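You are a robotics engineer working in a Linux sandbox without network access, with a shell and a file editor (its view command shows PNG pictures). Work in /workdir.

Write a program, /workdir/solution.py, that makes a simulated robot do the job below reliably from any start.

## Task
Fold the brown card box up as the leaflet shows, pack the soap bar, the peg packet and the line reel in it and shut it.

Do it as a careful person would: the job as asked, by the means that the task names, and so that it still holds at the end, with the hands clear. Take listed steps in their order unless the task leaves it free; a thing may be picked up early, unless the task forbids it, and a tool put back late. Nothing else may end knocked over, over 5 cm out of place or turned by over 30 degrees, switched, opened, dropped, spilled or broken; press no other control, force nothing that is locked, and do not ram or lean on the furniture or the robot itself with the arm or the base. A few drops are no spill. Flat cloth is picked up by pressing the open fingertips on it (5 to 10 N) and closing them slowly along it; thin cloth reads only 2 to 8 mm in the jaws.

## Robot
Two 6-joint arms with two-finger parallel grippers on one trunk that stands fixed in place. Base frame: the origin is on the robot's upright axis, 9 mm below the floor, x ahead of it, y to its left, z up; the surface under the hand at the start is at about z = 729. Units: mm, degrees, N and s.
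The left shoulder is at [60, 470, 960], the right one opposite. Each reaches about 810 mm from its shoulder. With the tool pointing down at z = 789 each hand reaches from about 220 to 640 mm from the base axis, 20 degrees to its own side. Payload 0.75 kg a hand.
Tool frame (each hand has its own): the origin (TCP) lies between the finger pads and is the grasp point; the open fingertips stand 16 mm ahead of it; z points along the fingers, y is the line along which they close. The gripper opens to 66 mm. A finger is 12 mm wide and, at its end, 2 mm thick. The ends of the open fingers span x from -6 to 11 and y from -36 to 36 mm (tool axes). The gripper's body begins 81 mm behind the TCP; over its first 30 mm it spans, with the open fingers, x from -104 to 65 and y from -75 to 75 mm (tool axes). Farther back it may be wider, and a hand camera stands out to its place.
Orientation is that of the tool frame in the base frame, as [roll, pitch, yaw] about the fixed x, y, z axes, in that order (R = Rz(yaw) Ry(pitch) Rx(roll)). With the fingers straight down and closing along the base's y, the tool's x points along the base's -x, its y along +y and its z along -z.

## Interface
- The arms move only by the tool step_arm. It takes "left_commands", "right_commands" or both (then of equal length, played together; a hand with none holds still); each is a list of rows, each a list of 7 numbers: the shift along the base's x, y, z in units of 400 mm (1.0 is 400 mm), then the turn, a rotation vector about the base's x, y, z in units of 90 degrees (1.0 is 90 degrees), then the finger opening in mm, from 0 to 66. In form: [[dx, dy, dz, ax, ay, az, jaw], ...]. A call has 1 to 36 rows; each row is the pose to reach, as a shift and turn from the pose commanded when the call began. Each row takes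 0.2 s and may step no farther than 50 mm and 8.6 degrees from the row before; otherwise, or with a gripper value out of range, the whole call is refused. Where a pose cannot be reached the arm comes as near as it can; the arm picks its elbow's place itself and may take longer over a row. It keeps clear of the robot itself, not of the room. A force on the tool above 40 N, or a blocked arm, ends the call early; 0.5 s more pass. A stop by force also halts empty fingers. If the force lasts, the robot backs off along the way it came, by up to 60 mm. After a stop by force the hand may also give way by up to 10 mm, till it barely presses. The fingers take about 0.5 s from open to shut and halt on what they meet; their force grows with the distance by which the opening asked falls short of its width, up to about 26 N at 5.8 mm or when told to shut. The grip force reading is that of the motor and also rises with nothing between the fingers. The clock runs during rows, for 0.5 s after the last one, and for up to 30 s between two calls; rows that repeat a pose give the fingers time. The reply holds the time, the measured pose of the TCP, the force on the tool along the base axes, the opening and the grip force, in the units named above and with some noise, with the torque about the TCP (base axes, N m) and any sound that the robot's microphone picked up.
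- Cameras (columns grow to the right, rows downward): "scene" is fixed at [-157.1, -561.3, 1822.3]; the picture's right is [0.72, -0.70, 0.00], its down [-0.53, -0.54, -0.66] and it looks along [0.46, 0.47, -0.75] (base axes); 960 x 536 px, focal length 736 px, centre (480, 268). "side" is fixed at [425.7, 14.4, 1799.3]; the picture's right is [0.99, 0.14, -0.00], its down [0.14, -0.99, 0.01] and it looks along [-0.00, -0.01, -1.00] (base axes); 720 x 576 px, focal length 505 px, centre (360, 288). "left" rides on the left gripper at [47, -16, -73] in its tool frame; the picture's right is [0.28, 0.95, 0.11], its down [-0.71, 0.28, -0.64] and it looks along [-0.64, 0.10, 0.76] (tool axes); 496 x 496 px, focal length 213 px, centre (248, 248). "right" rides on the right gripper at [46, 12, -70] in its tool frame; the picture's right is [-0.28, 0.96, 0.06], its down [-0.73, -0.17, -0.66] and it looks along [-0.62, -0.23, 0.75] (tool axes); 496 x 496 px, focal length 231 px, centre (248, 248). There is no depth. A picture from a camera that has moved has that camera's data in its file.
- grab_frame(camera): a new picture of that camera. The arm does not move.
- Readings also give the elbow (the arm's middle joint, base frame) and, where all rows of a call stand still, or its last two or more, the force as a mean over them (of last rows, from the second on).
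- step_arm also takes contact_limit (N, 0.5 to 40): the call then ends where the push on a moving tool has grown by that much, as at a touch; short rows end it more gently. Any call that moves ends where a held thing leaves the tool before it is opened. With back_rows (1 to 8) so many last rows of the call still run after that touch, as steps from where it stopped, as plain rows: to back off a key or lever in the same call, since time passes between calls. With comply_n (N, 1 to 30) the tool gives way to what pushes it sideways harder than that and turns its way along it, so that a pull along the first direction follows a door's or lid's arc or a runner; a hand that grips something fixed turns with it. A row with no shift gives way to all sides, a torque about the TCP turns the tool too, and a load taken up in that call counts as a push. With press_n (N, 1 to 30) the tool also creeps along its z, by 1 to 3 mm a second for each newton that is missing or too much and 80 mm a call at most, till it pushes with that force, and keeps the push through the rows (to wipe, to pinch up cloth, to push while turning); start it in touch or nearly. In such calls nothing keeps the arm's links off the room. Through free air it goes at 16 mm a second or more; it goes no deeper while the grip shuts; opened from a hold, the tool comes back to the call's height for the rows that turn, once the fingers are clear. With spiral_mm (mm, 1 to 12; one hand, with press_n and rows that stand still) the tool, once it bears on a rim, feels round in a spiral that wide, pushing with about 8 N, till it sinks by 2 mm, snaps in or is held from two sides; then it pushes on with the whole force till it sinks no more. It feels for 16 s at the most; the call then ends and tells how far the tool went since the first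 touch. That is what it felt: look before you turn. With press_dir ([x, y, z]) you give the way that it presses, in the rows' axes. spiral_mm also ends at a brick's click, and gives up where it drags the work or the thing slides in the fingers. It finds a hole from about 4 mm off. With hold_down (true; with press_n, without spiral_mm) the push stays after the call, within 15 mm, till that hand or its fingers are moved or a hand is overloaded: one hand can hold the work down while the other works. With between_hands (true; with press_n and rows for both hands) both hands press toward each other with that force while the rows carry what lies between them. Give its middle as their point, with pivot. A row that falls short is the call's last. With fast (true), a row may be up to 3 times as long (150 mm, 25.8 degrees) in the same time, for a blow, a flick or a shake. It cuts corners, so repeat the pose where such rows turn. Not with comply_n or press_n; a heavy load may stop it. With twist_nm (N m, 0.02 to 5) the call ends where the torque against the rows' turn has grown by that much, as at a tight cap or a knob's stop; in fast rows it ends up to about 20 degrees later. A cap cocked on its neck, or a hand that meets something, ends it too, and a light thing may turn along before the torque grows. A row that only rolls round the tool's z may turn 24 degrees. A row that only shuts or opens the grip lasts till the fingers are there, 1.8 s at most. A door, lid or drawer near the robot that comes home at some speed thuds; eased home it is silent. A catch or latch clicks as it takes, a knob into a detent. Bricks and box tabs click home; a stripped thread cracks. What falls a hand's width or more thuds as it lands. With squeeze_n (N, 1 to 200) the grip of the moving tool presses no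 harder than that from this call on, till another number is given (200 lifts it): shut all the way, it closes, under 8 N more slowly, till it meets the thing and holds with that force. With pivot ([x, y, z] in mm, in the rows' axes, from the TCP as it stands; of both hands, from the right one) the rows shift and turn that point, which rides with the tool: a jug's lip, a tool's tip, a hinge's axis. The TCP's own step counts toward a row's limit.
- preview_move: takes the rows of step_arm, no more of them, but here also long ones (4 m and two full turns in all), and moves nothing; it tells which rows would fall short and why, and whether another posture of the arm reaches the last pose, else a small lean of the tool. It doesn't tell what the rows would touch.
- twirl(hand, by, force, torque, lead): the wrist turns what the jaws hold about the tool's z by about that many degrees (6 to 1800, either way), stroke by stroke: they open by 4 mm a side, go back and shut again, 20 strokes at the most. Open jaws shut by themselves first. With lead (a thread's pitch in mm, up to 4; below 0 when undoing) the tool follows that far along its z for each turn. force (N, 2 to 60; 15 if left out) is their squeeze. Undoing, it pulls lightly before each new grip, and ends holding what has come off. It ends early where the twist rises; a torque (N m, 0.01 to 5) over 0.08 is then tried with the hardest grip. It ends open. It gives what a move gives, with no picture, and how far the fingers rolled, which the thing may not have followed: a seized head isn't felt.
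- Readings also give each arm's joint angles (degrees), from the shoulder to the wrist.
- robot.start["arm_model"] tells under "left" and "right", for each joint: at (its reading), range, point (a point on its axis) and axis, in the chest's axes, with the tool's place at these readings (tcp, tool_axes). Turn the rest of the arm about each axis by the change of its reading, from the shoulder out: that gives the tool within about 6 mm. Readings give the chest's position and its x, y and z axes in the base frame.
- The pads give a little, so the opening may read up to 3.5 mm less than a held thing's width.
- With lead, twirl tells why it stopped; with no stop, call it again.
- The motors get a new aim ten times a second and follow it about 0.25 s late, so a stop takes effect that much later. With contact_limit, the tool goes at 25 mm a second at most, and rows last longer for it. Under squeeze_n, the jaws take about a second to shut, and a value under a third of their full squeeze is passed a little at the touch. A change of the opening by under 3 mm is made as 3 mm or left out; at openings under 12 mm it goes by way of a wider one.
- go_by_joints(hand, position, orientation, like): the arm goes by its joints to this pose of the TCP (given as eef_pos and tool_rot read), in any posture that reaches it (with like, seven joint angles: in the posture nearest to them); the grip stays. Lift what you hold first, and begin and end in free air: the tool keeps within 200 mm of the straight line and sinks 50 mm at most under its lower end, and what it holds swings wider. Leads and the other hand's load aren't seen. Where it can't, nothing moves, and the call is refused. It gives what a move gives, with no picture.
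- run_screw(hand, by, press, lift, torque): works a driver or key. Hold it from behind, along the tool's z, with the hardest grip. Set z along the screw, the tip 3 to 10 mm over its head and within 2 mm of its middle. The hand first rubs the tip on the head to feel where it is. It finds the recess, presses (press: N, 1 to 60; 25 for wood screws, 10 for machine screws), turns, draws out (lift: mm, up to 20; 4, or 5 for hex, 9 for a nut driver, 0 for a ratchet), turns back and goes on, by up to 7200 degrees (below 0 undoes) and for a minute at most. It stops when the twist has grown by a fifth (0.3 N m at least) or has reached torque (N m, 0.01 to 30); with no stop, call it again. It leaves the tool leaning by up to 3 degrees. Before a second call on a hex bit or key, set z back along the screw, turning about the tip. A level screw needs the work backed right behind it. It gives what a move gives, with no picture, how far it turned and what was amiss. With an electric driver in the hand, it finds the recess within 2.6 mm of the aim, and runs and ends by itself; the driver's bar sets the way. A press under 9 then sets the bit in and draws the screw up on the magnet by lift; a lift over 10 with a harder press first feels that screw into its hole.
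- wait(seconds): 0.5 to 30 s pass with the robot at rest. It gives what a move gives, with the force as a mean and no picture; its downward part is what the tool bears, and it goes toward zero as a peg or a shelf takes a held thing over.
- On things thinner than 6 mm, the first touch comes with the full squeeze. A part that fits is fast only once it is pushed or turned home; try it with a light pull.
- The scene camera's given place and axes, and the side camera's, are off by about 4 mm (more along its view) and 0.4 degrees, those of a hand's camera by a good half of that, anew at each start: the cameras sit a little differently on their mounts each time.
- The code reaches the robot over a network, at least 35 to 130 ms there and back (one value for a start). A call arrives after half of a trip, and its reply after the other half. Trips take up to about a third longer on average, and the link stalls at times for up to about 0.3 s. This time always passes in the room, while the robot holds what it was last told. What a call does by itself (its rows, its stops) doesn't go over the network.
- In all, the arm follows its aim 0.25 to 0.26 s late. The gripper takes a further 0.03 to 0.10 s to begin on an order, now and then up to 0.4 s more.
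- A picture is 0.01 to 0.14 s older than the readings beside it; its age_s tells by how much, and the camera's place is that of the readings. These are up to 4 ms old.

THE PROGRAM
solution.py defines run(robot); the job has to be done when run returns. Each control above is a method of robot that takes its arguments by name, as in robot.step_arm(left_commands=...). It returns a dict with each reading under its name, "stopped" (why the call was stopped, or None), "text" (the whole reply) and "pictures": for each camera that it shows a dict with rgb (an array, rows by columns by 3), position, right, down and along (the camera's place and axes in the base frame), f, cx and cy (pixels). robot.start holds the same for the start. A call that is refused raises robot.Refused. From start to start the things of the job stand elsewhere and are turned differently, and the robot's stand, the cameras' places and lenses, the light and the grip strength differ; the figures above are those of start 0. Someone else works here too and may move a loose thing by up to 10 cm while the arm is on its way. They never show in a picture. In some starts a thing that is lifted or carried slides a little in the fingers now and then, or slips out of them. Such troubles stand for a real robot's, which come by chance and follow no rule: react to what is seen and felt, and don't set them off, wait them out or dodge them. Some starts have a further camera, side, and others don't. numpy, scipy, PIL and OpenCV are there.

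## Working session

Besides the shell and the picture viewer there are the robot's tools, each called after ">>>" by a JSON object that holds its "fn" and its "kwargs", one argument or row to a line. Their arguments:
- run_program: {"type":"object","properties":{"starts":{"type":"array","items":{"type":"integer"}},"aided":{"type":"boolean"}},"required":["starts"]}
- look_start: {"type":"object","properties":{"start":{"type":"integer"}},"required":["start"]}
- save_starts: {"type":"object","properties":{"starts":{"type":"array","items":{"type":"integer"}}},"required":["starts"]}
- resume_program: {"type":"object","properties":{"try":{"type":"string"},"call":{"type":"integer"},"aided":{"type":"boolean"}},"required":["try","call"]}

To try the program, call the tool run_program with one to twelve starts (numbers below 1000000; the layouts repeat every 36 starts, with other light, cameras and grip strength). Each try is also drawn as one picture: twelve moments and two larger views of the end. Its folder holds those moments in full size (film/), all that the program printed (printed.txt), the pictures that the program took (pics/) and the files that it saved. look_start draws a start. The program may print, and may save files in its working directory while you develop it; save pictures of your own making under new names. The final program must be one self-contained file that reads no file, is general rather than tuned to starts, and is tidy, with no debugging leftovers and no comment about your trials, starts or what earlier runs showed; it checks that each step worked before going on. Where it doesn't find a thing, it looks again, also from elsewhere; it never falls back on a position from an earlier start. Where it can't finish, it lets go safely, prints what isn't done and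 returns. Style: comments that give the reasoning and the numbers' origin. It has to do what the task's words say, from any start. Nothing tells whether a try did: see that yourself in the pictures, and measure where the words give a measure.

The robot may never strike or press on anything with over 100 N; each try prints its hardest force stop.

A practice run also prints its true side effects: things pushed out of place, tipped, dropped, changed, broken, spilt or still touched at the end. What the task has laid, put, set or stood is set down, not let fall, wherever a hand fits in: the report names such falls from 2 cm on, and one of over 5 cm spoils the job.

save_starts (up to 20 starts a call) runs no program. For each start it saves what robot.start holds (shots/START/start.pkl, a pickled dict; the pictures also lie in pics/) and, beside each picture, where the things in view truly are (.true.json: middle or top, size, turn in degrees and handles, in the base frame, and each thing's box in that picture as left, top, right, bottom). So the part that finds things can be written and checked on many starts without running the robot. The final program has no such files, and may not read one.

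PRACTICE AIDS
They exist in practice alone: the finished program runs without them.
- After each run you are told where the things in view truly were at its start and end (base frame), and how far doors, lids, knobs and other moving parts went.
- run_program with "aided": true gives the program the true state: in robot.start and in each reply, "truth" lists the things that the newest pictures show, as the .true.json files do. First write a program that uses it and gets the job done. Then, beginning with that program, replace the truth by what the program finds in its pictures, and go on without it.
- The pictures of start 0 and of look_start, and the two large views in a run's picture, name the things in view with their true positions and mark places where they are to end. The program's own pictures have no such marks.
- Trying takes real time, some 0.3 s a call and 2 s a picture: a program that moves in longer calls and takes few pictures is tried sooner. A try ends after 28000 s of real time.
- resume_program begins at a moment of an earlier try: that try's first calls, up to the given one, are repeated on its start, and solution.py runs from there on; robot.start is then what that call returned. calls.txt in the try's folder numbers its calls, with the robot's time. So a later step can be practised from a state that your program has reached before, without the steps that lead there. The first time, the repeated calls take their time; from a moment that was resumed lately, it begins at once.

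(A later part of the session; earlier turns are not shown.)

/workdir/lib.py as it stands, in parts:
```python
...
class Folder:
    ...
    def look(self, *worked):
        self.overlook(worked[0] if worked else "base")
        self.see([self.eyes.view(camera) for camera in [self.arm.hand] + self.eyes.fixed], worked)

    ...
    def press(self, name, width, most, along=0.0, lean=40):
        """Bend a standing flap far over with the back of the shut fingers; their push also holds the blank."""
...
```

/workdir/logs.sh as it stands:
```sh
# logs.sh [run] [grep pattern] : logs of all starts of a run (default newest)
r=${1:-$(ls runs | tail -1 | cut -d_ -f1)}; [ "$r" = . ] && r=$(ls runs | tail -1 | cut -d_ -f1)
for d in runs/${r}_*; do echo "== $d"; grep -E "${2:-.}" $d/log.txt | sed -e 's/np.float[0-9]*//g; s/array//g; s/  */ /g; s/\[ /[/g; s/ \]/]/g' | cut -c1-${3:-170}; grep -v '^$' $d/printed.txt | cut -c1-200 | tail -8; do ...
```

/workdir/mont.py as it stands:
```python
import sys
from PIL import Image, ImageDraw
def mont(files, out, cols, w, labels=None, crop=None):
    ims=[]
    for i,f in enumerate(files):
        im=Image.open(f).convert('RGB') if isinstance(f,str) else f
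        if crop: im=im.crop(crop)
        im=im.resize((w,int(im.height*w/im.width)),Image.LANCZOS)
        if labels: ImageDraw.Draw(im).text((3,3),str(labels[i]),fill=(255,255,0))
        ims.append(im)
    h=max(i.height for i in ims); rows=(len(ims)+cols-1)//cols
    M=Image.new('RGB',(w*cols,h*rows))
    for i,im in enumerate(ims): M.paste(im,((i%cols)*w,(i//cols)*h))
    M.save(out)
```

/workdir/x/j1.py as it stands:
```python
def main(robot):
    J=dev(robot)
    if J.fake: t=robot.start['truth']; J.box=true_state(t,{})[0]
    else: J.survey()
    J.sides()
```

>>> {"fn": "run_program", "kwargs": {
  "starts": [1,12,22,28,30,35],
  "aided": true
}}

```text
start 1: the program ran to its end; ended at 482 s after 265 calls; force stops 0; side effects: none; picture: runs/097_start1/film.png
truly, at the start (base frame, mm): brown card box middle [383.0, 274.0, 712.0], turned 31.0 degrees; soap bar middle [397.0, -5.0, 725.0], turned 52.0 degrees; brown card box inside top [383.0, 276.0, 713.0], turned 31.0 degrees; peg packet middle [440.0, -62.0, 726.0], turned 53.0 degrees; line reel middle [451.0, -174.0, 726.0], turned -112.0 degrees; brown card box right side middle [489.0, 337.0, 712.0], turned to -0.0 degrees (shut 90.0, open 0.0); brown card box right back ear middle [430.0, 435.0, 712.0], turned to 0.0 degrees (shut 90.0, open 0.0); small white tray middle [430.0, -88.0, 717.0], turned -158.0 degrees; brown card box left front ear middle [337.0, 113.0, 712.0], turned to -0.0 degrees (shut 90.0, open 0.0); brown card box back wall middle [325.0, 373.0, 712.0], turned to -0.0 degrees (shut 90.0, open 0.0); brown card box right front ear middle [547.0, 238.0, 712.0], turned to -0.0 degrees (shut 90.0, open 0.0); card box leaflet middle [718.0, 343.0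, 843.0], turned -82.0 degrees; brown card box front wall middle [442.0, 176.0, 712.0], turned to -0.0 degrees (shut 90.0, open 0.0); brown card box right lid wing middle [363.0, 527.0, 712.0], turned to 0.0 degrees (shut 90.0, open 0.0); brown card box wall top middle [457.0, 151.0, 712.0], turned to -0.0 degrees (shut 90.0, open 0.0); brown card box lid middle [269.0, 467.0, 712.0], turned to -0.0 degrees (shut 90.0, open 0.0)
truly, at the end (base frame, mm): brown card box middle [358.0, 343.0, 712.0], turned -3.0 degrees; soap bar middle [397.0, -5.0, 725.0], turned 52.0 degrees; brown card box inside top [358.0, 345.0, 714.0], turned -3.0 degrees; peg packet middle [440.0, -62.0, 726.0], turned 53.0 degrees; line reel middle [451.0, -174.0, 726.0], turned -112.0 degrees; brown card box right side middle [455.0, 338.0, 738.0], turned to 89.0 degrees (shut 90.0, open 0.0); brown card box right back ear middle [469.0, 451.0, 737.0], turned to -17.1 degrees (shut 90.0, open 0.0); brown card box right front ear middle [458.0, 224.0, 737.0], turned to -16.8 degrees (shut 90.0, open 0.0); brown card box back wall middle [363.0, 458.0, 712.0], turned to -0.0 degrees (shut 90.0, open 0.0); brown card box front wall middle [352.0, 228.0, 712.0], turned to 0.1 degrees (shut 90.0, open 0.0); card box leaflet middle [764.0, 347.0, 843.0], turned -84.0 degrees; brown card box wall top middle [351.0, 199.0, 712.0], turned to -0.1 degrees (shut 90.0, open 0.0); brown card box right lid wing middle [481.0, 565.0, 712.0], turned to 0.1 degrees (shut 90.0, open 0.0); brown card box inner wall middle [349.0, 171.0, 712.0], turned to -0.1 degrees (shut 90.0, open 0.0); brown card box left side middle [261.0, 348.0, 738.0], turned to 89.1 degrees (shut 90.0, open 0.0); brown card box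 lid middle [369.0, 567.0, 712.0], turned to 0.0 degrees (shut 90.0, open 0.0)
truly, parts that move: brown card box right side turns from 90 (shut) to 0 (open) degrees: -0 at the start, -0 to 149.6 on the way, 89 at the end; brown card box right back ear turns from 90 (shut) to 0 (open) degrees: 0 at the start, -34.6 to 1.3 on the way, -17.1 at the end; brown card box left front ear turns from 90 (shut) to 0 (open) degrees: -0 at the start, -41 to -0 on the way, -20.8 at the end; brown card box back wall turns from 90 (shut) to 0 (open) degrees: -0 at the start, -0.1 to 0.1 on the way, -0 at the end; brown card box right front ear turns from 90 (shut) to 0 (open) degrees: -0 at the start, -34.1 to 0.1 on the way, -16.8 at the end; brown card box front wall turns from 90 (shut) to 0 (open) degrees: -0 at the start, -0.2 to 0.1 on the way, 0.1 at the end; brown card box right lid wing turns from 90 (shut) to 0 (open) degrees: 0 at the start, 0 to 0.1 on the way, 0.1 at the end; brown card box wall top turns from 90 (shut) to 0 (open) degrees: -0 at the start, -0.1 to -0 on the way, -0.1 at the end
MOVE 74.6 None ["left hand out of reach, approached as far as the arm can: row 18 (row 18: the arm would meet the robot's body; short by 5.0 mm and 5.0 degrees)"]
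MOVE 75.8 None ["left hand out of reach, approached as far as the arm can: row 2 (row 2: the arm would meet the robot's body; short by 5.0 mm and 1.0 degrees)"]

start 12: the program ran to its end; ended at 421 s after 219 calls; force stops 0; side effects: gift box on the floor; picture: runs/097_start12/film.png
truly, at the start (base frame, mm): brown card box middle [441.0, 279.0, 718.0], turned -12.0 degrees; soap bar middle [430.0, -14.0, 731.0], turned 132.0 degrees; brown card box inside top [442.0, 281.0, 720.0], turned -12.0 degrees; peg packet middle [413.0, -103.0, 731.0], turned 170.0 degrees; line reel middle [427.0, -182.0, 732.0], turned -142.0 degrees; small white tray middle [419.0, -96.0, 723.0], turned 173.0 degrees; brown card box left side middle [322.0, 305.0, 718.0], turned to 0.0 degrees (shut 90.0, open 0.0); brown card box inner wall middle [406.0, 111.0, 718.0], turned to -0.0 degrees (shut 90.0, open 0.0); brown card box left front ear middle [298.0, 192.0, 718.0], turned to -0.0 degrees (shut 90.0, open 0.0); brown card box front wall middle [417.0, 167.0, 718.0], turned to -0.0 degrees (shut 90.0, open 0.0); brown card box left back ear middle [346.0, 417.0, 718.0], turned to 0.0 degrees (shut 90.0, open 0.0); brown card box wall top middle [411.0, 139.0, 718.0], turned to -0.0 degrees (shut 90.0, open 0.0); brown card box back wall middle [465.0, 392.0, 718.0], turned to -0.0 degrees (shut 90.0, open 0.0); brown card box right side middle [561.0, 254.0, 718.0], turned to 0.0 degrees (shut 90.0, open 0.0); brown card box right front ear middle [537.0, 141.0, 718.0], turned to -0.0 degrees (shut 90.0, open 0.0); brown card box right back ear middle [584.0, 366.0, 718.0], turned to 0.0 degrees (shut 90.0, open 0.0)
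truly, at the end (base frame, mm): soap bar middle [430.0, -14.0, 731.0], turned 132.0 degrees; peg packet middle [413.0, -103.0, 731.0], turned 170.0 degrees; line reel middle [427.0, -182.0, 732.0], turned -142.0 degrees; card box leaflet middle [784.0, 254.0, 849.0], turned -103.0 degrees
truly, parts that move: brown card box left side turns from 90 (shut) to 0 (open) degrees: 0 at the start, 0 to 148.5 on the way, 87.8 at the end; brown card box inner wall turns from 90 (shut) to 0 (open) degrees: -0 at the start, -0.1 to -0 on the way, -0.1 at the end; brown card box left front ear turns from 90 (shut) to 0 (open) degrees: -0 at the start, -29.5 to -0 on the way, -13.8 at the end; brown card box front wall turns from 90 (shut) to 0 (open) degrees: -0 at the start, -0.2 to 0.1 on the way, 0.1 at the end; brown card box left back ear turns from 90 (shut) to 0 (open) degrees: 0 at the start, -30 to 0 on the way, -14.2 at the end; brown card box wall top turns from 90 (shut) to 0 (open) degrees: -0 at the start, -0.1 to -0 on the way, -0.1 at the end; brown card box back wall turns from 90 (shut) to 0 (open) degrees: -0 at the start, -0 to 0.3 on the way, 0 at the end; brown card box right side turns from 90 (shut) to 0 (open) degrees: 0 at the start, 0 to 108 on the way, 13.5 at the end

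start 22: the program ran to its end; ended at 396 s after 221 calls; force stops 1, the hardest at 54 N; side effects: none; picture: runs/097_start22/film.png
truly, at the start (base frame, mm): brown card box middle [450.0, 240.0, 726.0], turned -12.0 degrees; soap bar middle [258.0, -55.0, 738.0], turned -91.0 degrees; brown card box inside top [450.0, 242.0, 727.0], turned -12.0 degrees; peg packet middle [331.0, -106.0, 740.0], turned -70.0 degrees; line reel middle [402.0, -176.0, 740.0], turned -155.0 degrees; small white tray middle [333.0, -107.0, 730.0], turned -125.0 degrees; brown card box left side middle [330.0, 266.0, 726.0], turned to 0.0 degrees (shut 90.0, open 0.0); brown card box left back ear middle [354.0, 377.0, 726.0], turned to 0.0 degrees (shut 90.0, open 0.0); brown card box left front ear middle [307.0, 153.0, 726.0], turned to -0.0 degrees (shut 90.0, open 0.0); brown card box back wall middle [474.0, 352.0, 726.0], turned to -0.0 degrees (shut 90.0, open 0.0); brown card box inner wall middle [414.0, 72.0, 726.0], turned to -0.0 degrees (shut 90.0, open 0.0); brown card box front wall middle [426.0, 128.0, 726.0], turned to -0.0 degrees (shut 90.0, open 0.0); brown card box wall top middle [420.0, 100.0, 726.0], turned to -0.0 degrees (shut 90.0, open 0.0); brown card box right side middle [569.0, 215.0, 726.0], turned to 0.0 degrees (shut 90.0, open 0.0); brown card box left lid wing middle [388.0, 486.0, 726.0], turned to 0.0 degrees (shut 90.0, open 0.0); brown card box lid middle [497.0, 460.0, 726.0], turned to 0.0 degrees (shut 90.0, open 0.0)
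truly, at the end (base frame, mm): brown card box middle [363.0, 338.0, 726.0], turned -4.0 degrees; soap bar middle [258.0, -55.0, 738.0], turned -91.0 degrees; brown card box inside top [363.0, 339.0, 727.0], turned -4.0 degrees; peg packet middle [331.0, -106.0, 740.0], turned -70.0 degrees; line reel middle [402.0, -176.0, 740.0], turned -155.0 degrees; brown card box right side middle [460.0, 331.0, 751.0], turned to 88.3 degrees (shut 90.0, open 0.0); brown card box right back ear middle [478.0, 442.0, 751.0], turned to -23.3 degrees (shut 90.0, open 0.0); brown card box right front ear middle [464.0, 218.0, 751.0], turned to -23.0 degrees (shut 90.0, open 0.0); brown card box back wall middle [370.0, 452.0, 726.0], turned to 0.0 degrees (shut 90.0, open 0.0); brown card box front wall middle [355.0, 223.0, 726.0], turned to 0.0 degrees (shut 90.0, open 0.0); brown card box wall top middle [353.0, 194.0, 726.0], turned to 0.0 degrees (shut 90.0, open 0.0); brown card box right lid wing middle [489.0, 557.0, 726.0], turned to 0.1 degrees (shut 90.0, open 0.0); brown card box inner wall middle [351.0, 166.0, 726.0], turned to -0.0 degrees (shut 90.0, open 0.0); brown card box left side middle [266.0, 344.0, 751.0], turned to 89.2 degrees (shut 90.0, open 0.0); card box leaflet middle [781.0, 204.0, 857.0], turned -110.0 degrees; brown card box lid middle [377.0, 561.0, 726.0], turned to -0.0 degrees (shut 90.0, open 0.0)
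truly, parts that move: brown card box left side turns from 90 (shut) to 0 (open) degrees: 0 at the start, 0 to 153.2 on the way, 89.2 at the end; brown card box left back ear turns from 90 (shut) to 0 (open) degrees: 0 at the start, -47.8 to 0 on the way, -23.1 at the end; brown card box left front ear turns from 90 (shut) to 0 (open) degrees: -0 at the start, -47.4 to -0 on the way, -22.7 at the end; brown card box back wall turns from 90 (shut) to 0 (open) degrees: -0 at the start, -0 to 0.1 on the way, 0 at the end; brown card box inner wall turns from 90 (shut) to 0 (open) degrees: -0 at the start, -0.1 to -0 on the way, -0 at the end; brown card box front wall turns from 90 (shut) to 0 (open) degrees: -0 at the start, -0.3 to 0.1 on the way, 0 at the end; brown card box wall top turns from 90 (shut) to 0 (open) degrees: -0 at the start, -0.1 to -0 on the way, 0 at the end; brown card box right side turns from 90 (shut) to 0 (open) degrees: 0 at the start, 0 to 152.1 on the way, 88.3 at the end
MOVE 177.3 stopped in row 3 (left hand): the force on the tool passed its limit at 54 N (the readings are from after the stop); the commanded pose is now the measured one []

start 28: the program ran to its end; ended at 414 s after 223 calls; force stops 1, the hardest at 48 N; side effects: none; picture: runs/097_start28/film.png
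truly, at the start (base frame, mm): brown card box middle [324.0, 174.0, 730.0], turned -10.0 degrees; soap bar middle [458.0, -112.0, 744.0], turned -127.0 degrees; brown card box inside top [325.0, 176.0, 732.0], turned -10.0 degrees; peg packet middle [378.0, -117.0, 744.0], turned 74.0 degrees; line reel middle [569.0, -103.0, 743.0], turned -26.0 degrees; brown card box right side middle [445.0, 152.0, 730.0], turned to 0.0 degrees (shut 90.0, open 0.0); brown card box back wall middle [345.0, 287.0, 730.0], turned to -0.0 degrees (shut 90.0, open 0.0); brown card box right back ear middle [465.0, 265.0, 730.0], turned to 0.0 degrees (shut 90.0, open 0.0); brown card box inner wall middle [294.0, 5.0, 730.0], turned to -0.0 degrees (shut 90.0, open 0.0); brown card box wall top middle [299.0, 32.0, 730.0], turned to -0.0 degrees (shut 90.0, open 0.0); brown card box front wall middle [304.0, 61.0, 730.0], turned to -0.0 degrees (shut 90.0, open 0.0); small white tray middle [478.0, -121.0, 735.0], turned -95.0 degrees; brown card box right front ear middle [424.0, 39.0, 730.0], turned to -0.0 degrees (shut 90.0, open 0.0); brown card box left side middle [204.0, 195.0, 730.0], turned to 0.0 degrees (shut 90.0, open 0.0); brown card box left back ear middle [224.0, 308.0, 730.0], turned to 0.0 degrees (shut 90.0, open 0.0); brown card box lid middle [364.0, 395.0, 730.0], turned to 0.0 degrees (shut 90.0, open 0.0)
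truly, at the end (base frame, mm): brown card box middle [377.0, 334.0, 730.0], turned -3.0 degrees; soap bar middle [458.0, -112.0, 744.0], turned -127.0 degrees; brown card box inside top [377.0, 336.0, 732.0], turned -3.0 degrees; peg packet middle [378.0, -117.0, 744.0], turned 74.0 degrees; line reel middle [569.0, -103.0, 743.0], turned -26.0 degrees; brown card box right side middle [473.0, 329.0, 756.0], turned to 90.4 degrees (shut 90.0, open 0.0); brown card box right back ear middle [490.0, 440.0, 756.0], turned to -21.8 degrees (shut 90.0, open 0.0); brown card box right front ear middle [478.0, 215.0, 756.0], turned to -21.6 degrees (shut 90.0, open 0.0); card box leaflet middle [729.0, 210.0, 861.0], turned -82.0 degrees; brown card box back wall middle [383.0, 449.0, 730.0], turned to -0.0 degrees (shut 90.0, open 0.0); brown card box front wall middle [371.0, 219.0, 730.0], turned to 0.0 degrees (shut 90.0, open 0.0); brown card box wall top middle [369.0, 191.0, 730.0], turned to 0.0 degrees (shut 90.0, open 0.0); brown card box right lid wing middle [501.0, 555.0, 730.0], turned to 0.1 degrees (shut 90.0, open 0.0); brown card box inner wall middle [368.0, 162.0, 730.0], turned to -0.0 degrees (shut 90.0, open 0.0); brown card box left side middle [281.0, 339.0, 756.0], turned to 89.8 degrees (shut 90.0, open 0.0); brown card box lid middle [389.0, 558.0, 730.0], turned to 0.0 degrees (shut 90.0, open 0.0)
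truly, parts that move: brown card box right side turns from 90 (shut) to 0 (open) degrees: 0 at the start, 0 to 151.6 on the way, 90.4 at the end; brown card box back wall turns from 90 (shut) to 0 (open) degrees: -0 at the start, -0 to 0.1 on the way, -0 at the end; brown card box right back ear turns from 90 (shut) to 0 (open) degrees: 0 at the start, -42.8 to 1.3 on the way, -21.8 at the end; brown card box inner wall turns from 90 (shut) to 0 (open) degrees: -0 at the start, -0.1 to -0 on the way, -0 at the end; brown card box wall top turns from 90 (shut) to 0 (open) degrees: -0 at the start, -0.1 to -0 on the way, 0 at the end; brown card box front wall turns from 90 (shut) to 0 (open) degrees: -0 at the start, -0.2 to 0.1 on the way, 0 at the end; brown card box right front ear turns from 90 (shut) to 0 (open) degrees: -0 at the start, -42.4 to 0.1 on the way, -21.6 at the end; brown card box left side turns from 90 (shut) to 0 (open) degrees: 0 at the start, 0 to 153.2 on the way, 89.8 at the end
MOVE 19.1 None ["right hand out of reach, approached as far as the arm can: row 16 (row 16: the arm would meet the robot's body; short by 22.0 mm and 6.0 degrees)"]
MOVE 61.1 None ["left hand out of reach, approached as far as the arm can: row 22 (row 22: the arm would meet the robot's body; short by 4.0 mm and 7.0 degrees)"]
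MOVE 67.4 None ["left hand out of reach, approached as far as the arm can: row 10 (row 10: the arm would meet the robot's body; short by 7.0 mm and 2.0 degrees)"]
MOVE 77.1 None ["left hand out of reach, approached as far as the arm can: row 17 (row 17: the arm would meet the robot's body; short by 19.0 mm and 0.0 degrees)"]
MOVE 187.0 stopped in row 3 (left hand): the force on the tool passed its limit at 48 N (the readings are from after the stop); the commanded pose is now the measured one []

start 30: the program ran to its end; ended at 392 s after 205 calls; force stops 0; side effects: none; picture: runs/097_start30/film.png
truly, at the start (base frame, mm): brown card box middle [283.0, 244.0, 726.0], turned -2.0 degrees; soap bar middle [551.0, 16.0, 739.0], turned 150.0 degrees; brown card box inside top [283.0, 246.0, 727.0], turned -2.0 degrees; peg packet middle [484.0, -32.0, 738.0], turned -31.0 degrees; line reel middle [400.0, -69.0, 740.0], turned 153.0 degrees; brown card box right side middle [405.0, 240.0, 726.0], turned to 0.0 degrees (shut 90.0, open 0.0); brown card box right back ear middle [408.0, 354.0, 726.0], turned to 0.0 degrees (shut 90.0, open 0.0); brown card box right front ear middle [402.0, 125.0, 726.0], turned to -0.0 degrees (shut 90.0, open 0.0); brown card box back wall middle [286.0, 359.0, 726.0], turned to -0.0 degrees (shut 90.0, open 0.0); brown card box front wall middle [280.0, 129.0, 726.0], turned to -0.0 degrees (shut 90.0, open 0.0); small white tray middle [483.0, -41.0, 731.0], turned 122.0 degrees; card box leaflet middle [647.0, 417.0, 857.0], turned -72.0 degrees; brown card box right lid wing middle [402.0, 468.0, 726.0], turned to 0.0 degrees (shut 90.0, open 0.0); brown card box wall top middle [279.0, 100.0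, 726.0], turned to -0.0 degrees (shut 90.0, open 0.0); brown card box inner wall middle [278.0, 72.0, 726.0], turned to -0.0 degrees (shut 90.0, open 0.0); brown card box lid middle [290.0, 468.0, 726.0], turned to 0.0 degrees (shut 90.0, open 0.0)
truly, at the end (base frame, mm): brown card box middle [381.0, 345.0, 726.0], turned 0.0 degrees; soap bar middle [551.0, 16.0, 739.0], turned 150.0 degrees; brown card box inside top [381.0, 347.0, 728.0], turned 0.0 degrees; peg packet middle [484.0, -32.0, 738.0], turned -31.0 degrees; line reel middle [400.0, -69.0, 740.0], turned 153.0 degrees; brown card box right side middle [478.0, 345.0, 752.0], turned to 89.6 degrees (shut 90.0, open 0.0); card box leaflet middle [674.0, 416.0, 857.0], turned -79.0 degrees; brown card box right back ear middle [487.0, 458.0, 751.0], turned to -18.8 degrees (shut 90.0, open 0.0); brown card box right front ear middle [487.0, 231.0, 751.0], turned to -18.5 degrees (shut 90.0, open 0.0); brown card box back wall middle [381.0, 460.0, 726.0], turned to -0.0 degrees (shut 90.0, open 0.0); brown card box front wall middle [381.0, 230.0, 726.0], turned to 0.0 degrees (shut 90.0, open 0.0); brown card box wall top middle [381.0, 201.0, 726.0], turned to -0.0 degrees (shut 90.0, open 0.0); brown card box inner wall middle [381.0, 173.0, 726.0], turned to -0.0 degrees (shut 90.0, open 0.0); brown card box left side middle [283.0, 345.0, 752.0], turned to 87.1 degrees (shut 90.0, open 0.0); brown card box right lid wing middle [493.0, 573.0, 726.0], turned to 0.1 degrees (shut 90.0, open 0.0); brown card box left back ear middle [277.0, 459.0, 751.0], turned to -12.4 degrees (shut 90.0, open 0.0)
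truly, parts that move: brown card box right side turns from 90 (shut) to 0 (open) degrees: 0 at the start, 0 to 150.1 on the way, 89.6 at the end; brown card box right back ear turns from 90 (shut) to 0 (open) degrees: 0 at the start, -37.2 to 1.3 on the way, -18.8 at the end; brown card box right front ear turns from 90 (shut) to 0 (open) degrees: -0 at the start, -36.7 to 0.1 on the way, -18.5 at the end; brown card box back wall turns from 90 (shut) to 0 (open) degrees: -0 at the start, -0 to -0 on the way, -0 at the end; brown card box front wall turns from 90 (shut) to 0 (open) degrees: -0 at the start, -0.1 to 0.2 on the way, 0 at the end; brown card box right lid wing turns from 90 (shut) to 0 (open) degrees: 0 at the start, 0 to 0.1 on the way, 0.1 at the end; brown card box wall top turns from 90 (shut) to 0 (open) degrees: -0 at the start, -0.1 to -0 on the way, -0 at the end; brown card box inner wall turns from 90 (shut) to 0 (open) degrees: -0 at the start, -0.1 to -0 on the way, -0 at the end
MOVE 18.0 None ["right hand out of reach, approached as far as the arm can: row 12 (row 12: the arm would meet the robot's body; short by 4.0 mm and 1.0 degrees)"]
MOVE 74.1 None ["left hand out of reach, approached as far as the arm can: row 3 (row 3: the arm would meet the robot's body; short by 16.0 mm and 3.0 degrees)"]
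MOVE 75.4 None ["left hand out of reach, approached as far as the arm can: row 2 (row 2: the arm would meet the robot's body; short by 35.0 mm and 5.0 degrees)"]

start 35: the program ran to its end; ended at 465 s after 252 calls; force stops 0; side effects: none; picture: runs/097_start35/film.png
truly, at the start (base frame, mm): brown card box middle [302.0, 177.0, 718.0], turned 10.0 degrees; soap bar middle [292.0, -200.0, 731.0], turned 34.0 degrees; brown card box inside top [302.0, 179.0, 720.0], turned 10.0 degrees; peg packet middle [377.0, -201.0, 732.0], turned 88.0 degrees; line reel middle [454.0, -196.0, 732.0], turned 116.0 degrees; small white tray middle [380.0, -201.0, 723.0], turned -87.0 degrees; brown card box front wall middle [322.0, 64.0, 718.0], turned to -0.0 degrees (shut 90.0, open 0.0); brown card box wall top middle [327.0, 36.0, 718.0], turned to -0.0 degrees (shut 90.0, open 0.0); brown card box right side middle [423.0, 199.0, 718.0], turned to 0.0 degrees (shut 90.0, open 0.0); brown card box right front ear middle [442.0, 85.0, 718.0], turned to -0.0 degrees (shut 90.0, open 0.0); brown card box inner wall middle [332.0, 8.0, 718.0], turned to -0.0 degrees (shut 90.0, open 0.0); brown card box left side middle [182.0, 156.0, 718.0], turned to 0.0 degrees (shut 90.0, open 0.0); brown card box left front ear middle [202.0, 43.0, 718.0], turned to -0.0 degrees (shut 90.0, open 0.0); brown card box back wall middle [282.0, 290.0, 718.0], turned to -0.0 degrees (shut 90.0, open 0.0); brown card box right back ear middle [403.0, 311.0, 718.0], turned to 0.0 degrees (shut 90.0, open 0.0); brown card box left back ear middle [162.0, 269.0, 718.0], turned to 0.0 degrees (shut 90.0, open 0.0)
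truly, at the end (base frame, mm): brown card box middle [359.0, 337.0, 719.0], turned -5.0 degrees; soap bar middle [292.0, -200.0, 731.0], turned 34.0 degrees; brown card box inside top [359.0, 338.0, 720.0], turned -5.0 degrees; peg packet middle [377.0, -201.0, 732.0], turned 88.0 degrees; line reel middle [454.0, -196.0, 732.0], turned 116.0 degrees; brown card box right side middle [480.0, 327.0, 721.0], turned to 4.6 degrees (shut 90.0, open 0.0); brown card box right back ear middle [490.0, 440.0, 721.0], turned to 0.9 degrees (shut 90.0, open 0.0); brown card box right front ear middle [471.0, 212.0, 721.0], turned to 0.1 degrees (shut 90.0, open 0.0); card box leaflet middle [732.0, 231.0, 850.0], turned -84.0 degrees; brown card box back wall middle [368.0, 451.0, 719.0], turned to 0.0 degrees (shut 90.0, open 0.0); brown card box front wall middle [349.0, 222.0, 719.0], turned to 0.1 degrees (shut 90.0, open 0.0); brown card box wall top middle [347.0, 193.0, 719.0], turned to 0.0 degrees (shut 90.0, open 0.0); brown card box right lid wing middle [489.0, 554.0, 719.0], turned to 0.1 degrees (shut 90.0, open 0.0); brown card box inner wall middle [345.0, 165.0, 719.0], turned to -0.0 degrees (shut 90.0, open 0.0); brown card box left side middle [263.0, 345.0, 744.0], turned to 90.0 degrees (shut 90.0, open 0.0); brown card box lid middle [377.0, 560.0, 718.0], turned to -0.0 degrees (shut 90.0, open 0.0)
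truly, parts that move: brown card box front wall turns from 90 (shut) to 0 (open) degrees: -0 at the start, -0 to 0.1 on the way, 0.1 at the end; brown card box wall top turns from 90 (shut) to 0 (open) degrees: -0 at the start, -0 to -0 on the way, 0 at the end; brown card box right side turns from 90 (shut) to 0 (open) degrees: 0 at the start, 0 to 4.6 on the way, 4.6 at the end; brown card box right front ear turns from 90 (shut) to 0 (open) degrees: -0 at the start, -0 to 0.1 on the way, 0.1 at the end; brown card box inner wall turns from 90 (shut) to 0 (open) degrees: -0 at the start, -0 to -0 on the way, -0 at the end; brown card box left side turns from 90 (shut) to 0 (open) degrees: 0 at the start, 0 to 152.5 on the way, 90 at the end; brown card box left front ear turns from 90 (shut) to 0 (open) degrees: -0 at the start, -45.9 to 0.1 on the way, -23.9 at the end; brown card box back wall turns from 90 (shut) to 0 (open) degrees: -0 at the start, -0 to 0.1 on the way, 0 at the end
MOVE 14.3 None ["right hand out of reach, approached as far as the arm can: row 12 (row 12: the arm would meet the robot's body; short by 12.0 mm and 4.0 degrees)"]
MOVE 86.9 None ["left hand out of reach, approached as far as the arm can: row 12 (row 12: the arm would meet the robot's body; short by 12.0 mm and 3.0 degrees)"]
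```

```bash
cd /workdir; ls runs | tail -7
```

```text
096_start18
097_start1
097_start12
097_start22
097_start28
097_start30
097_start35
```

```bash
cd /workdir && sh logs.sh 097 '^[0-9F]|# off|# [0-9.]+ [0-9]+ \[' 140 | grep -v MOVE
```

```text
== runs/097_start1
 # 4.0 26 [0.8 0.9 0.9 0.9] [0.6 0.6 0.6] [0.7 0.2 -0.2 -1.9 -2. 2.1] [0.4 0.5 -0.5 -1.1 -1.8 -0.1]
 # off [7.1 0.5 -0.5] 0.05
49 t100/89 pose [438.5 319.6] 11.8 | err 0.2 sup 0.71 0.2s
57 t109/99 pose [415. 330.8] 7.5 | err 0.2 sup 0.71 0.2s
65 t120/110 pose [426.9 334.6] 4.6 | err 0.2 sup 0.72 0.2s
73 t129/120 pose [415. 335.5] 2.5 | err 0.2 sup 0.72 0.2s
88 t157/150 s- [425.4 335.1] 3.2 s-=30 | err 1.1 s--3 sup 0.71 0.5s
104 t185/175 s- [426.2 334.2] 3.0 s-=58 | err 0.8 sup 0.73 0.6s
118 t207/197 s- [429.1 333.9] 3.1 e--=0 e-+=0 s-=74 | err 0.9 sup 0.71 1.1s
128 t230/221 s- [518.1 344.3] 5.7 e--=0 e-+=0 s-=48 | err 43.7 e--+9 e-++5 s-+14 sup 0.41 1.3s BAD
144 t261/258 s- [528.7 343.9] 5.7 e--=-21 e-+=-21 s-=90 | err 0.8 e--+4 e-++3 s--19 sup 0.70 1.2s BAD
151 t280/275 pose [411.1 334.] 0.1 | err 0.3 sup 0.72 0.2s
167 t307/300 s+ [401. 333.6] -0.5 s+=0 | err 0.2 sup 0.73 0.5s
183 t334/326 s+ [393.1 334.1] -0.8 s+=4 | err 0.0 sup 0.73 0.6s
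200 t368/356 s+ [393. 337.5] -0.5 s+=11 | err 0.3 sup 0.72 0.6s
216 t397/384 s+ [382.8 338.5] -0.6 s+=32 | err 1.1 sup 0.73 0.5s
232 t426/411 s+ [381.7 341.3] -0.7 s+=60 | err 1.3 sup 0.75 0.5s
247 t449/433 s+ [378.1 342.2] -1.0 e++=0 s+=73 e+-=0 | err 0.5 sup 0.77 1.1s
262 t482/462 s+ [364.9 343.4] -2.8 e++=-17 s+=89 e+-=-17 | err 0.4 s--3 sup 0.76 1.1s
== runs/097_start12
 # 2.7 26 [0.8 0.8 0.8 0.8] [0.7 0.7 0.7] [-1.3 -0.1 -0.1 2.6 1.3 3.5] [-1.3 -0.4 0.5 3.9 -0.4 -3.6]
 # off [-1.7 2.1 0.3] 0.41
48 t100/91 pose [412.2 326.6] -4.9 | err 0.5 sup 0.78 0.2s
56 t110/102 pose [406.1 333.8] -2.7 | err 0.4 sup 0.78 0.2s
72 t141/134 s- [416.8 334.2] -1.6 s-=33 | err 0.3 sup 0.79 0.5s
86 t164/160 s- [415.3 334.8] -1.8 s-=60 | err 0.6 sup 0.78 0.5s
100 t186/184 s- [417.5 334.2] -1.8 e-+=0 s-=75 e--=-0 | err 0.5 sup 0.78 1.2s
113 t213/210 s- [435.1 334.6] -0.5 e-+=-14 s-=88 e--=-14 | err 0.4 sup 0.80 1.2s
120 t231/222 pose [409. 332.9] -0.6 | err 0.9 sup 0.78 0.2s
135 t257/251 s+ [401.4 333.6] -0.4 s+=0 | err 0.6 sup 0.79 0.6s
151 t284/282 s+ [394.3 333.3] -0.4 s+=4 | err 0.4 sup 0.79 0.6s
168 t318/312 s+ [392.5 335.] -0.2 s+=15 | err 0.8 sup 0.79 0.5s
183 t347/342 s+ [380.5 337.5] -0.1 s+=36 | err 0.8 sup 0.78 0.5s
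196 t369/364 s+ [379. 339.4] 0.1 s+=62 | err 0.8 sup 0.77 0.5s
206 t395/387 s+ [293.4 374.] -14.6 e+-=-0 s+=40 e++=1 | err 87.9 e+--5 s++33 e++-7 sup 0.29 1.1s BAD
216 t421/409 s+ [265. 348.8] -7.8 e+-=-3 s+=107 e++=3 sup 0.30
== runs/097_start22
 # 6.6 26 [0.8 0.9 0.9 0.9] [0.6 0.6 0.6] [-0.2 0. -0.1 0.8 -0.9 -0.5] [1.2 0.4 -0.1 -3.4 -1.8 -4.9]
 # off [3.7 -0.5 -1.4] 0.15
48 t102/94 pose [425. 307.1] -4.4 | err 0.3 sup 0.71 0.2s
56 t111/104 pose [414.3 327.5] -2.2 | err 0.2 sup 0.70 0.2s
72 t136/130 s- [422.5 327.4] -1.9 s-=30 | err 0.9 s--3 sup 0.70 0.5s
87 t162/159 s- [422.8 327.3] -2.1 s-=59 | err 1.0 sup 0.72 0.5s
100 t182/181 s- [433.4 329.] -1.4 e-+=-0 s-=75 e--=0 | err 0.5 s--3 sup 0.73 1.2s
113 t209/207 s- [471.7 331.5] 2.0 e-+=-1 s-=84 e--=-1 | err 0.7 sup 0.72 1.2s
134 t244/243 s- [489.6 331.5] 3.1 e-+=-23 s-=91 e--=-23 | err 0.9 sup 0.73 1.3s
140 t256/256 pose [411. 333.4] 0.0 | err 0.6 sup 0.69 0.2s
156 t282/287 s+ [403.1 334.1] -0.5 s+=9 | err 0.6 s++3 sup 0.68 0.6s
171 t310/314 s+ [392.9 334.3] -0.7 s+=30 | err 0.5 sup 0.66 0.6s
186 t338/341 s+ [380.8 335.] -2.0 s+=57 | err 1.0 sup 0.66 0.5s
201 t361/364 s+ [377.4 335.3] -2.2 e+-=0 s+=73 e++=0 | err 0.7 sup 0.67 1.1s
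218 t396/397 s+ [366. 336.8] -3.6 e+-=-23 s+=88 e++=-23 | err 0.9 sup 0.67 1.1s
== runs/097_start28
 # 4.2 26 [0.6 0.8 0.8 0.8] [0.5 0.7 0.7] [-1.1 -0. -0. 1. 3.4 -1.3] [2.8 0.2 0.3 -5.6 -1.9 0.3]
 # off [-8. 2.8 -0.9] 0.82
48 t106/97 pose [382. 278.] -5.3 | err 51.0 sup 0.36 0.2s BAD
56 t116/108 pose [408.9 322.] 0.8 | err 0.4 sup 0.68 0.2s
72 t144/139 s- [417.1 322.7] 1.4 s-=30 | err 1.2 sup 0.70 0.5s
86 t170/169 s- [417.1 321.1] 1.1 s-=59 | err 1.4 sup 0.73 0.5s
101 t192/190 s- [422.8 322.4] 1.6 e-+=0 e--=-0 s-=76 | err 1.2 s--5 sup 0.72 1.2s
114 t219/218 s- [447.5 324.7] 4.5 e-+=-1 e--=-1 s-=85 | err 1.3 sup 0.70 1.3s
133 t251/258 s- [457.7 323.9] 5.6 e-+=-25 e--=-25 s-=91 | err 1.2 sup 0.70 1.2s
140 t269/274 pose [409.7 333.5] 0.2 | err 1.1 sup 0.71 0.2s
156 t296/306 s+ [403.4 332.9] 0.1 s+=6 | err 0.6 sup 0.71 0.6s
173 t330/337 s+ [392.4 333.6] 0.0 s+=29 | err 1.2 sup 0.67 0.5s
189 t359/365 s+ [380.2 335.2] -1.0 s+=56 | err 0.7 sup 0.67 0.5s
204 t381/386 s+ [375. 336.4] -1.3 e+-=0 s+=73 e++=0 | err 1.6 sup 0.67 1.1s
220 t414/417 s+ [366.7 337.4] -2.3 e+-=-22 s+=90 e++=-22 | err 0.9 sup 0.70 1.1s
== runs/097_start30
 # 4.2 26 [0.6 0.7 0.8 0.8] [0.6 0.6 0.6] [-0.3 0. 0.3 1.3 1.1 0.8] [1. 0.4 -0.1 -3.3 2. 2.8]
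 # off [-6.8 -1.4 -1.2] -0.08
48 t102/91 pose [384.2 296.6] 6.0 | err 0.5 sup 0.74 0.2s
56 t112/103 pose [419.3 324.1] 5.3 | err 0.6 sup 0.74 0.2s
64 t122/113 pose [410.3 332.9] 3.5 | err 0.7 sup 0.75 0.2s
78 t149/144 s- [417.7 334.4] 5.1 s-=31 | err 0.6 sup 0.75 0.5s
91 t175/170 s- [414.7 334.9] 4.7 s-=59 | err 0.4 sup 0.76 0.5s
106 t198/192 s- [417. 335.] 4.7 e-+=0 e--=0 s-=75 | err 0.4 sup 0.76 1.2s
119 t226/222 s- [429.6 336.7] 6.8 e-+=-12 e--=-12 s-=88 | err 0.3 sup 0.76 1.4s
126 t244/238 pose [406. 337.4] 1.2 | err 0.2 sup 0.76 0.2s
142 t272/271 s+ [398.2 337.4] 1.3 s+=10 | err 0.6 sup 0.74 0.6s
156 t304/302 s+ [388.1 338.2] 1.4 s+=32 | err 0.5 sup 0.71 0.5s
172 t334/331 s+ [388.7 341.] 1.2 s+=61 | err 0.7 sup 0.71 0.5s
187 t359/355 s+ [385.2 342.2] 1.0 e++=0 s+=74 e+-=0 | err 0.7 sup 0.72 1.2s
202 t392/386 s+ [374.3 343.5] -0.1 e++=-19 s+=90 e+-=-18 | err 0.3 sup 0.76 1.1s
== runs/097_start35
 # 4.7 26 [0.7 0.8 0.8 0.8] [0.5 0.6 0.7] [-1.3 -0.4 0.2 1.6 2.8 -1.5] [-1.4 -0.6 0.5 5.1 -0.2 2.5]
 # off [-4.9 2.7 1.7] 0.62
49 t106/97 pose [412.6 295.3] 11.8 | err 1.5 sup 0.71 0.2s
57 t117/118 pose [434.7 321.2] 7.0 | err 1.1 sup 0.70 0.2s
65 t127/142 pose [412.6 331.8] 3.9 | err 1.5 sup 0.71 0.2s
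80 t155/182 s- [419.9 332.1] 4.5 s-=30 | err 0.9 s--3 sup 0.71 0.6s
94 t178/211 s- [419.7 333.4] 4.3 s-=57 | err 1.4 sup 0.72 0.6s
109 t202/245 s- [422. 332.6] 4.3 e-+=0 e--=0 s-=74 | err 1.0 s--3 sup 0.72 1.3s
119 t227/287 s- [460.2 343.4] 9.1 e-+=-1 e--=-1 s-=80 | err 1.2 sup 0.73 1.3s
134 t257/336 s- [468.8 343.1] 8.8 e-+=-24 e--=-24 s-=91 | err 1.0 sup 0.73 1.1s
141 t275/364 pose [411.3 334.9] 0.1 | err 1.1 sup 0.73 0.2s
157 t303/400 s+ [404.5 335.] -0.4 s+=0 | err 1.5 sup 0.71 0.5s
173 t332/434 s+ [397.4 336.1] -0.9 s+=0 | err 1.6 sup 0.73 0.5s
189 t360/475 s+ [390.3 336.7] -1.3 s+=0 | err 1.5 sup 0.73 0.6s
205 t388/512 s+ [382.1 337.7] -1.7 s+=1 | err 1.3 sup 0.73 0.5s
220 t415/543 s+ [373.2 338.] -2.3 s+=1 | err 1.1 sup 0.71 0.5s
235 t442/573 s+ [365. 338.2] -3.1 s+=1 | err 1.2 sup 0.72 0.6s
249 t464/609 s+ [352.2 339.9] -4.1 s+=5 | err 1.4 sup 0.71 0.6s
FAILED not raised
```

```bash
cd /workdir
for s in 35 12; do echo == $s; grep -E -B5 '^(80|157|173|119|72|135|206) ' runs/097_start$s/log.txt | grep -vE '^[0-9]|--' | sed 's/  */ /g' | cut -c1-130; done; python3 - <<'EOF'
from mont import *
import glob
f=sorted(glob.glob('/workdir/runs/097_start12/pics/*.png'))
print([x[-14:] for x in f[-12:]])
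mont(f[-11:-4]+[sorted(glob.glob('/workdir/runs/097_start1/pics/12*left.png'))[0]],'v/a.png',4,400)
EOF
```

```text
== 35
 # crease s- 10.9 (0, -1)
 # -2.9
 in -5.9,1.1 out 50.8,-1.6 (-1.8) F [-5. -0. 23.7] o 56.8 g 9.1 
 # crease s- 0.2 (0, -1)
 # 6
 # (('side', -1), 0, -20, 1) 2.0
 # -2.3
 in -6.2,2.1 out 51.0,0.2 (0.2) F [ 3.7 -0.3 15.1] o 57.2 g 9.4 
 in -7.7,2.4 out 37.2,17.5 (25.2) F [ 6.6 -2.8 15.2] o 47.4 g 0.1 s+=0 e+-=0 e++=1 
 # -2.4
 in -5.3,1.8 out 51.5,-0.3 (-0.3) F [11.7 -3. 15.5] o 56.8 g 8.6 
 in -6.5,2.2 out 38.8,18.1 (25.0) F [ 7.2 -2.6 15.4] o 48.0 g 0.1 s+=0 e+-=0 e++=1 
== 12
 # crease s- 11.7 (0, -1)
 # -4.5
 in -9.7,1.6 out 50.1,-3.3 (-3.8) F [-3.9 -1. 23.9] o 60.0 g 7.3 
 # crease s+ 11.7 (0, -1)
 # -2.4
 in -6.9,2.1 out 50.4,-0.0 (-0.0) F [13.4 -3.2 14.1] o 57.4 g 5.3 
 in -9.3,2.6 out 38.3,18.7 (26.0) F [ 9. -2.4 13.1] o 50.2 g 0.1 s+=0 e+-=0 e++=1 
 in -12.8,2.7 out 7.8,23.5 (71.7) F [ 4.8 -1.1 17.4] o 29.3 g 0.1 s+=108 e+-=-0 e++=1 
 # crease s+ 4.1 (18, 1)
 # 6
 in -26.7,13.6 out -26.7,13.6 (153.0) F [ 4. -1.3 4.2] o 0.0 g 25.5 s+=24 e+-=-0 e++=1 
['s/223_left.png', 's/227_left.png', '/228_scene.png', 's/229_side.png', 's/234_left.png', 's/238_left.png', '/239_scene.png', 's/240_side.png', 's/245_left.png', 's/249_left.png', '/250_scene.png', 's/251_side.png']
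```

View /workdir/v/a.png

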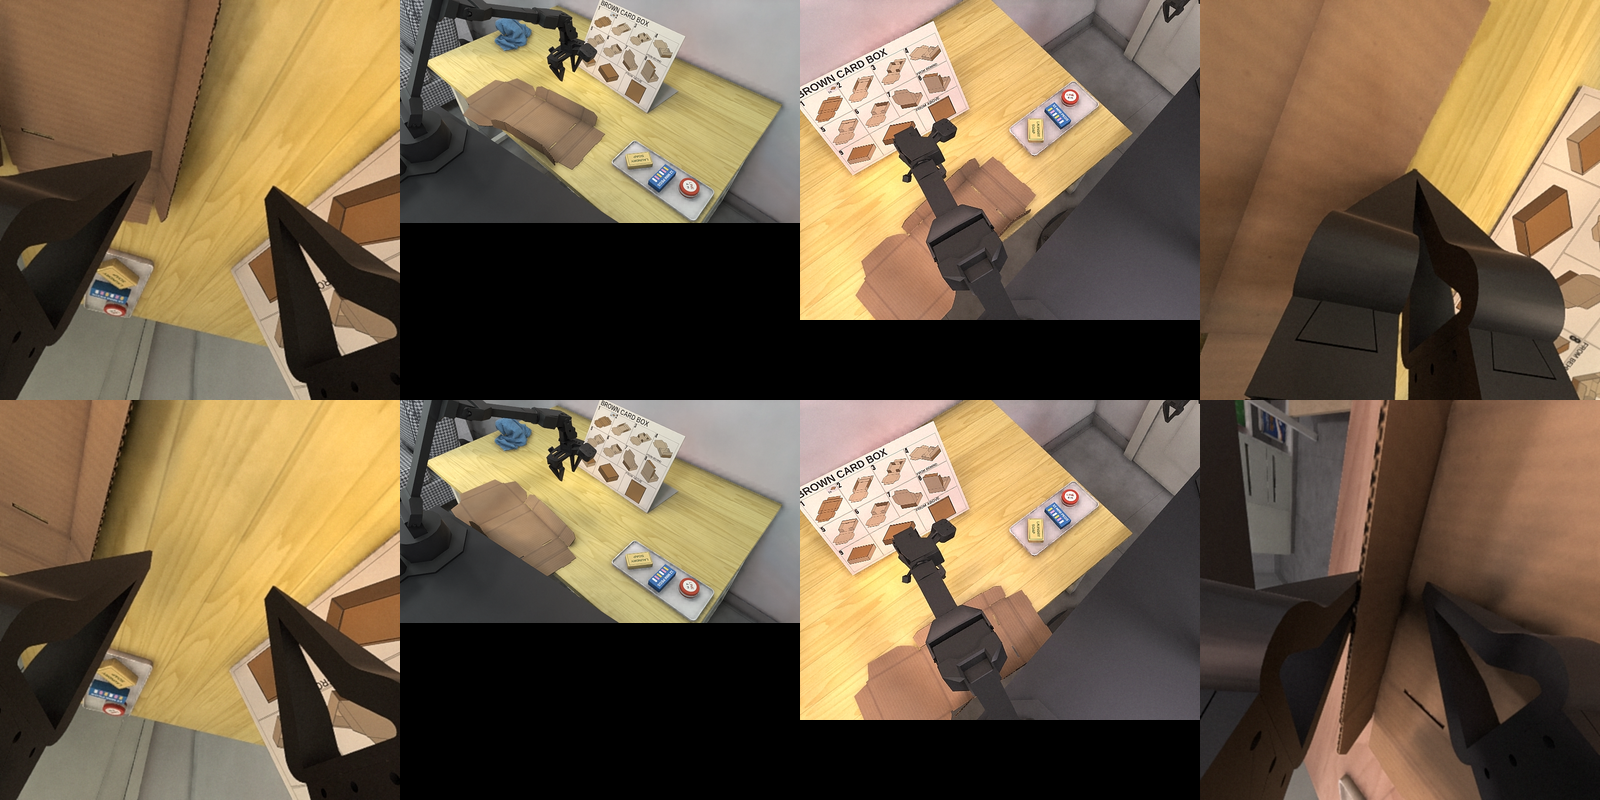

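```bash
cd /workdir && f(){ sed -n "/^$2 /,/^$3 /p" runs/097_start$1/log.txt | sed 's/  */ /g; s/ e[-+][-+]=[-0-9]*//g; s/|.*//' | cut -c1-130; }; f 12 56 216; echo; f 1 104 144; echo; f 35 157 189;  grep -c . runs/097_start12/calls.txt
```

```text
56 t110/102 pose [406.1 333.8] -2.7 
 # crease s- 11.7 (0, -1)
 # -4.5
 in -9.7,1.6 out 50.1,-3.3 (-3.8) F [-3.9 -1. 23.9] o 60.0 g 7.3 
 in -10.1,2.9 out 25.5,42.8 (59.3) F [-11.4 5.3 29.3] o 53.5 g 5.9 s-=62 
72 t141/134 s- [416.8 334.2] -1.6 s-=33 
 # crease s- 3.3 (-10, -1)
 in -13.0,1.8 out 36.9,-0.5 (-0.8) F [ 1.9 0.6 19.3] o 49.9 g 5.6 
 in -13.4,2.5 out 7.8,24.0 (72.0) F [-4.9 3.2 19.8] o 30.2 g 0.1 s-=106 
86 t164/160 s- [415.3 334.8] -1.8 s-=60 
 # crease s- 2.3 (-10, -1)
 # [ 33. 132. 45. 27.]
 in -31.9,2.5 out -14.3,19.9 (125.8) F [-9.1 3.5 27.5] o 24.7 g 0.0 s-=131 
100 t186/184 s- [417.5 334.2] -1.8 s-=75 
 # crease s- 0.2 (0, -1)
 # 10
 in -26.6,16.8 out -26.6,16.8 (147.8) F [-3.5 0.2 11.8] o 0.0 g 23.6 s-=148 
113 t213/210 s- [435.1 334.6] -0.5 s-=88 
 # (('side', -1), 0, -20, 1) 2.0
120 t231/222 pose [409. 332.9] -0.6 
 # crease s+ 11.7 (0, -1)
 # -2.4
 in -6.9,2.1 out 50.4,-0.0 (-0.0) F [13.4 -3.2 14.1] o 57.4 g 5.3 
 in -9.3,2.6 out 38.3,18.7 (26.0) F [ 9. -2.4 13.1] o 50.2 g 0.1 s+=0 
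135 t257/251 s+ [401.4 333.6] -0.4 s+=0 
 # -2.3
 in -7.1,2.2 out 50.7,0.5 (0.6) F [12.5 -2.5 13.9] o 57.8 g 6.7 
 in -8.8,2.7 out 37.6,19.2 (27.1) F [ 7.9 -2.3 13.7] o 49.2 g 0.1 s+=4 
151 t284/282 s+ [394.3 333.3] -0.4 s+=4 
 # crease s+ 4.4 (18, 1)
 in -11.1,2.1 out 51.1,0.1 (0.1) F [ 6.4 -2.8 18.3] o 62.2 g 7.0 
 in -9.8,2.7 out 21.2,37.4 (60.4) F [ 2.9 -0.6 19.5] o 46.6 g 0.1 s+=15 
168 t318/312 s+ [392.5 335. ] -0.2 s+=15 
 # crease s+ 3.7 (18, 1)
 in -11.3,2.0 out 48.5,-0.3 (-0.3) F [ 2.5 -1. 18.1] o 59.8 g 9.3 
 in -7.5,3.9 out 22.5,37.6 (59.1) F [10.8 -0.8 18. ] o 45.1 g 9.4 s+=68 
183 t347/342 s+ [380.5 337.5] -0.1 s+=36 
 # crease s+ 3.7 (18, 1)
 in -12.7,2.0 out 35.0,0.1 (0.1) F [ 1.5 -1.1 19.6] o 47.8 g 6.0 
 in -12.8,2.7 out 7.8,23.5 (71.7) F [ 4.8 -1.1 17.4] o 29.3 g 0.1 s+=108 
196 t369/364 s+ [379. 339.4] 0.1 s+=62 
 # crease s+ 4.1 (18, 1)
 # 6
 in -26.7,13.6 out -26.7,13.6 (153.0) F [ 4. -1.3 4.2] o 0.0 g 25.5 s+=24 
206 t395/387 s+ [293.4 374. ] -14.6 s+=40 
 # crease s+ 3.3 (0, 1)
 # 6
 in -30.0,11.0 out -30.0,11.0 (159.8) F [ 4.2 -2.9 5.2] o 0.0 g 25.4 s+=14 
216 t421/409 s+ [265. 348.8] -7.8 s+=107 sup 0.30

104 t185/175 s- [426.2 334.2] 3.0 s-=58 
 # crease s- 2.2 (-10, -1)
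 # [ 31. 132. 45. 25.]
 in -28.3,2.8 out -11.8,19.3 (121.6) F [-11.3 3.1 23.4] o 23.3 g 0.1 s-=131 
118 t207/197 s- [429.1 333.9] 3.1 s-=74 
 # crease s- 0.2 (0, -1)
 # 6
 in -22.6,14.8 out -22.6,14.8 (146.7) F [-11.1 1.6 6.4] o 0.0 g 25.9 s-=28 
128 t230/221 s- [518.1 344.3] 5.7 s-=48 
 # crease s- 5.7 (0, -1)
 # 12
 in -29.4,15.0 out -29.4,15.0 (152.9) F [-12.1 2.1 10.3] o 0.0 g 25.7 s-=151 
144 t261/258 s- [528.7 343.9] 5.7 s-=90 

157 t303/400 s+ [404.5 335. ] -0.4 s+=0 
 # -2.4
 in -5.3,1.8 out 51.5,-0.3 (-0.3) F [11.7 -3. 15.5] o 56.8 g 8.6 
 in -6.5,2.2 out 38.8,18.1 (25.0) F [ 7.2 -2.6 15.4] o 48.0 g 0.1 s+=0 
173 t332/434 s+ [397.4 336.1] -0.9 s+=0 
 # -2.4
 in -6.2,2.0 out 51.1,-0.3 (-0.3) F [12.2 -3.1 14.9] o 57.4 g 8.4 
 in -7.6,2.4 out 39.4,18.9 (25.6) F [ 8.1 -3.5 15.1] o 49.8 g 0.0 s+=0 
189 t360/475 s+ [390.3 336.7] -1.3 s+=0 
219
```

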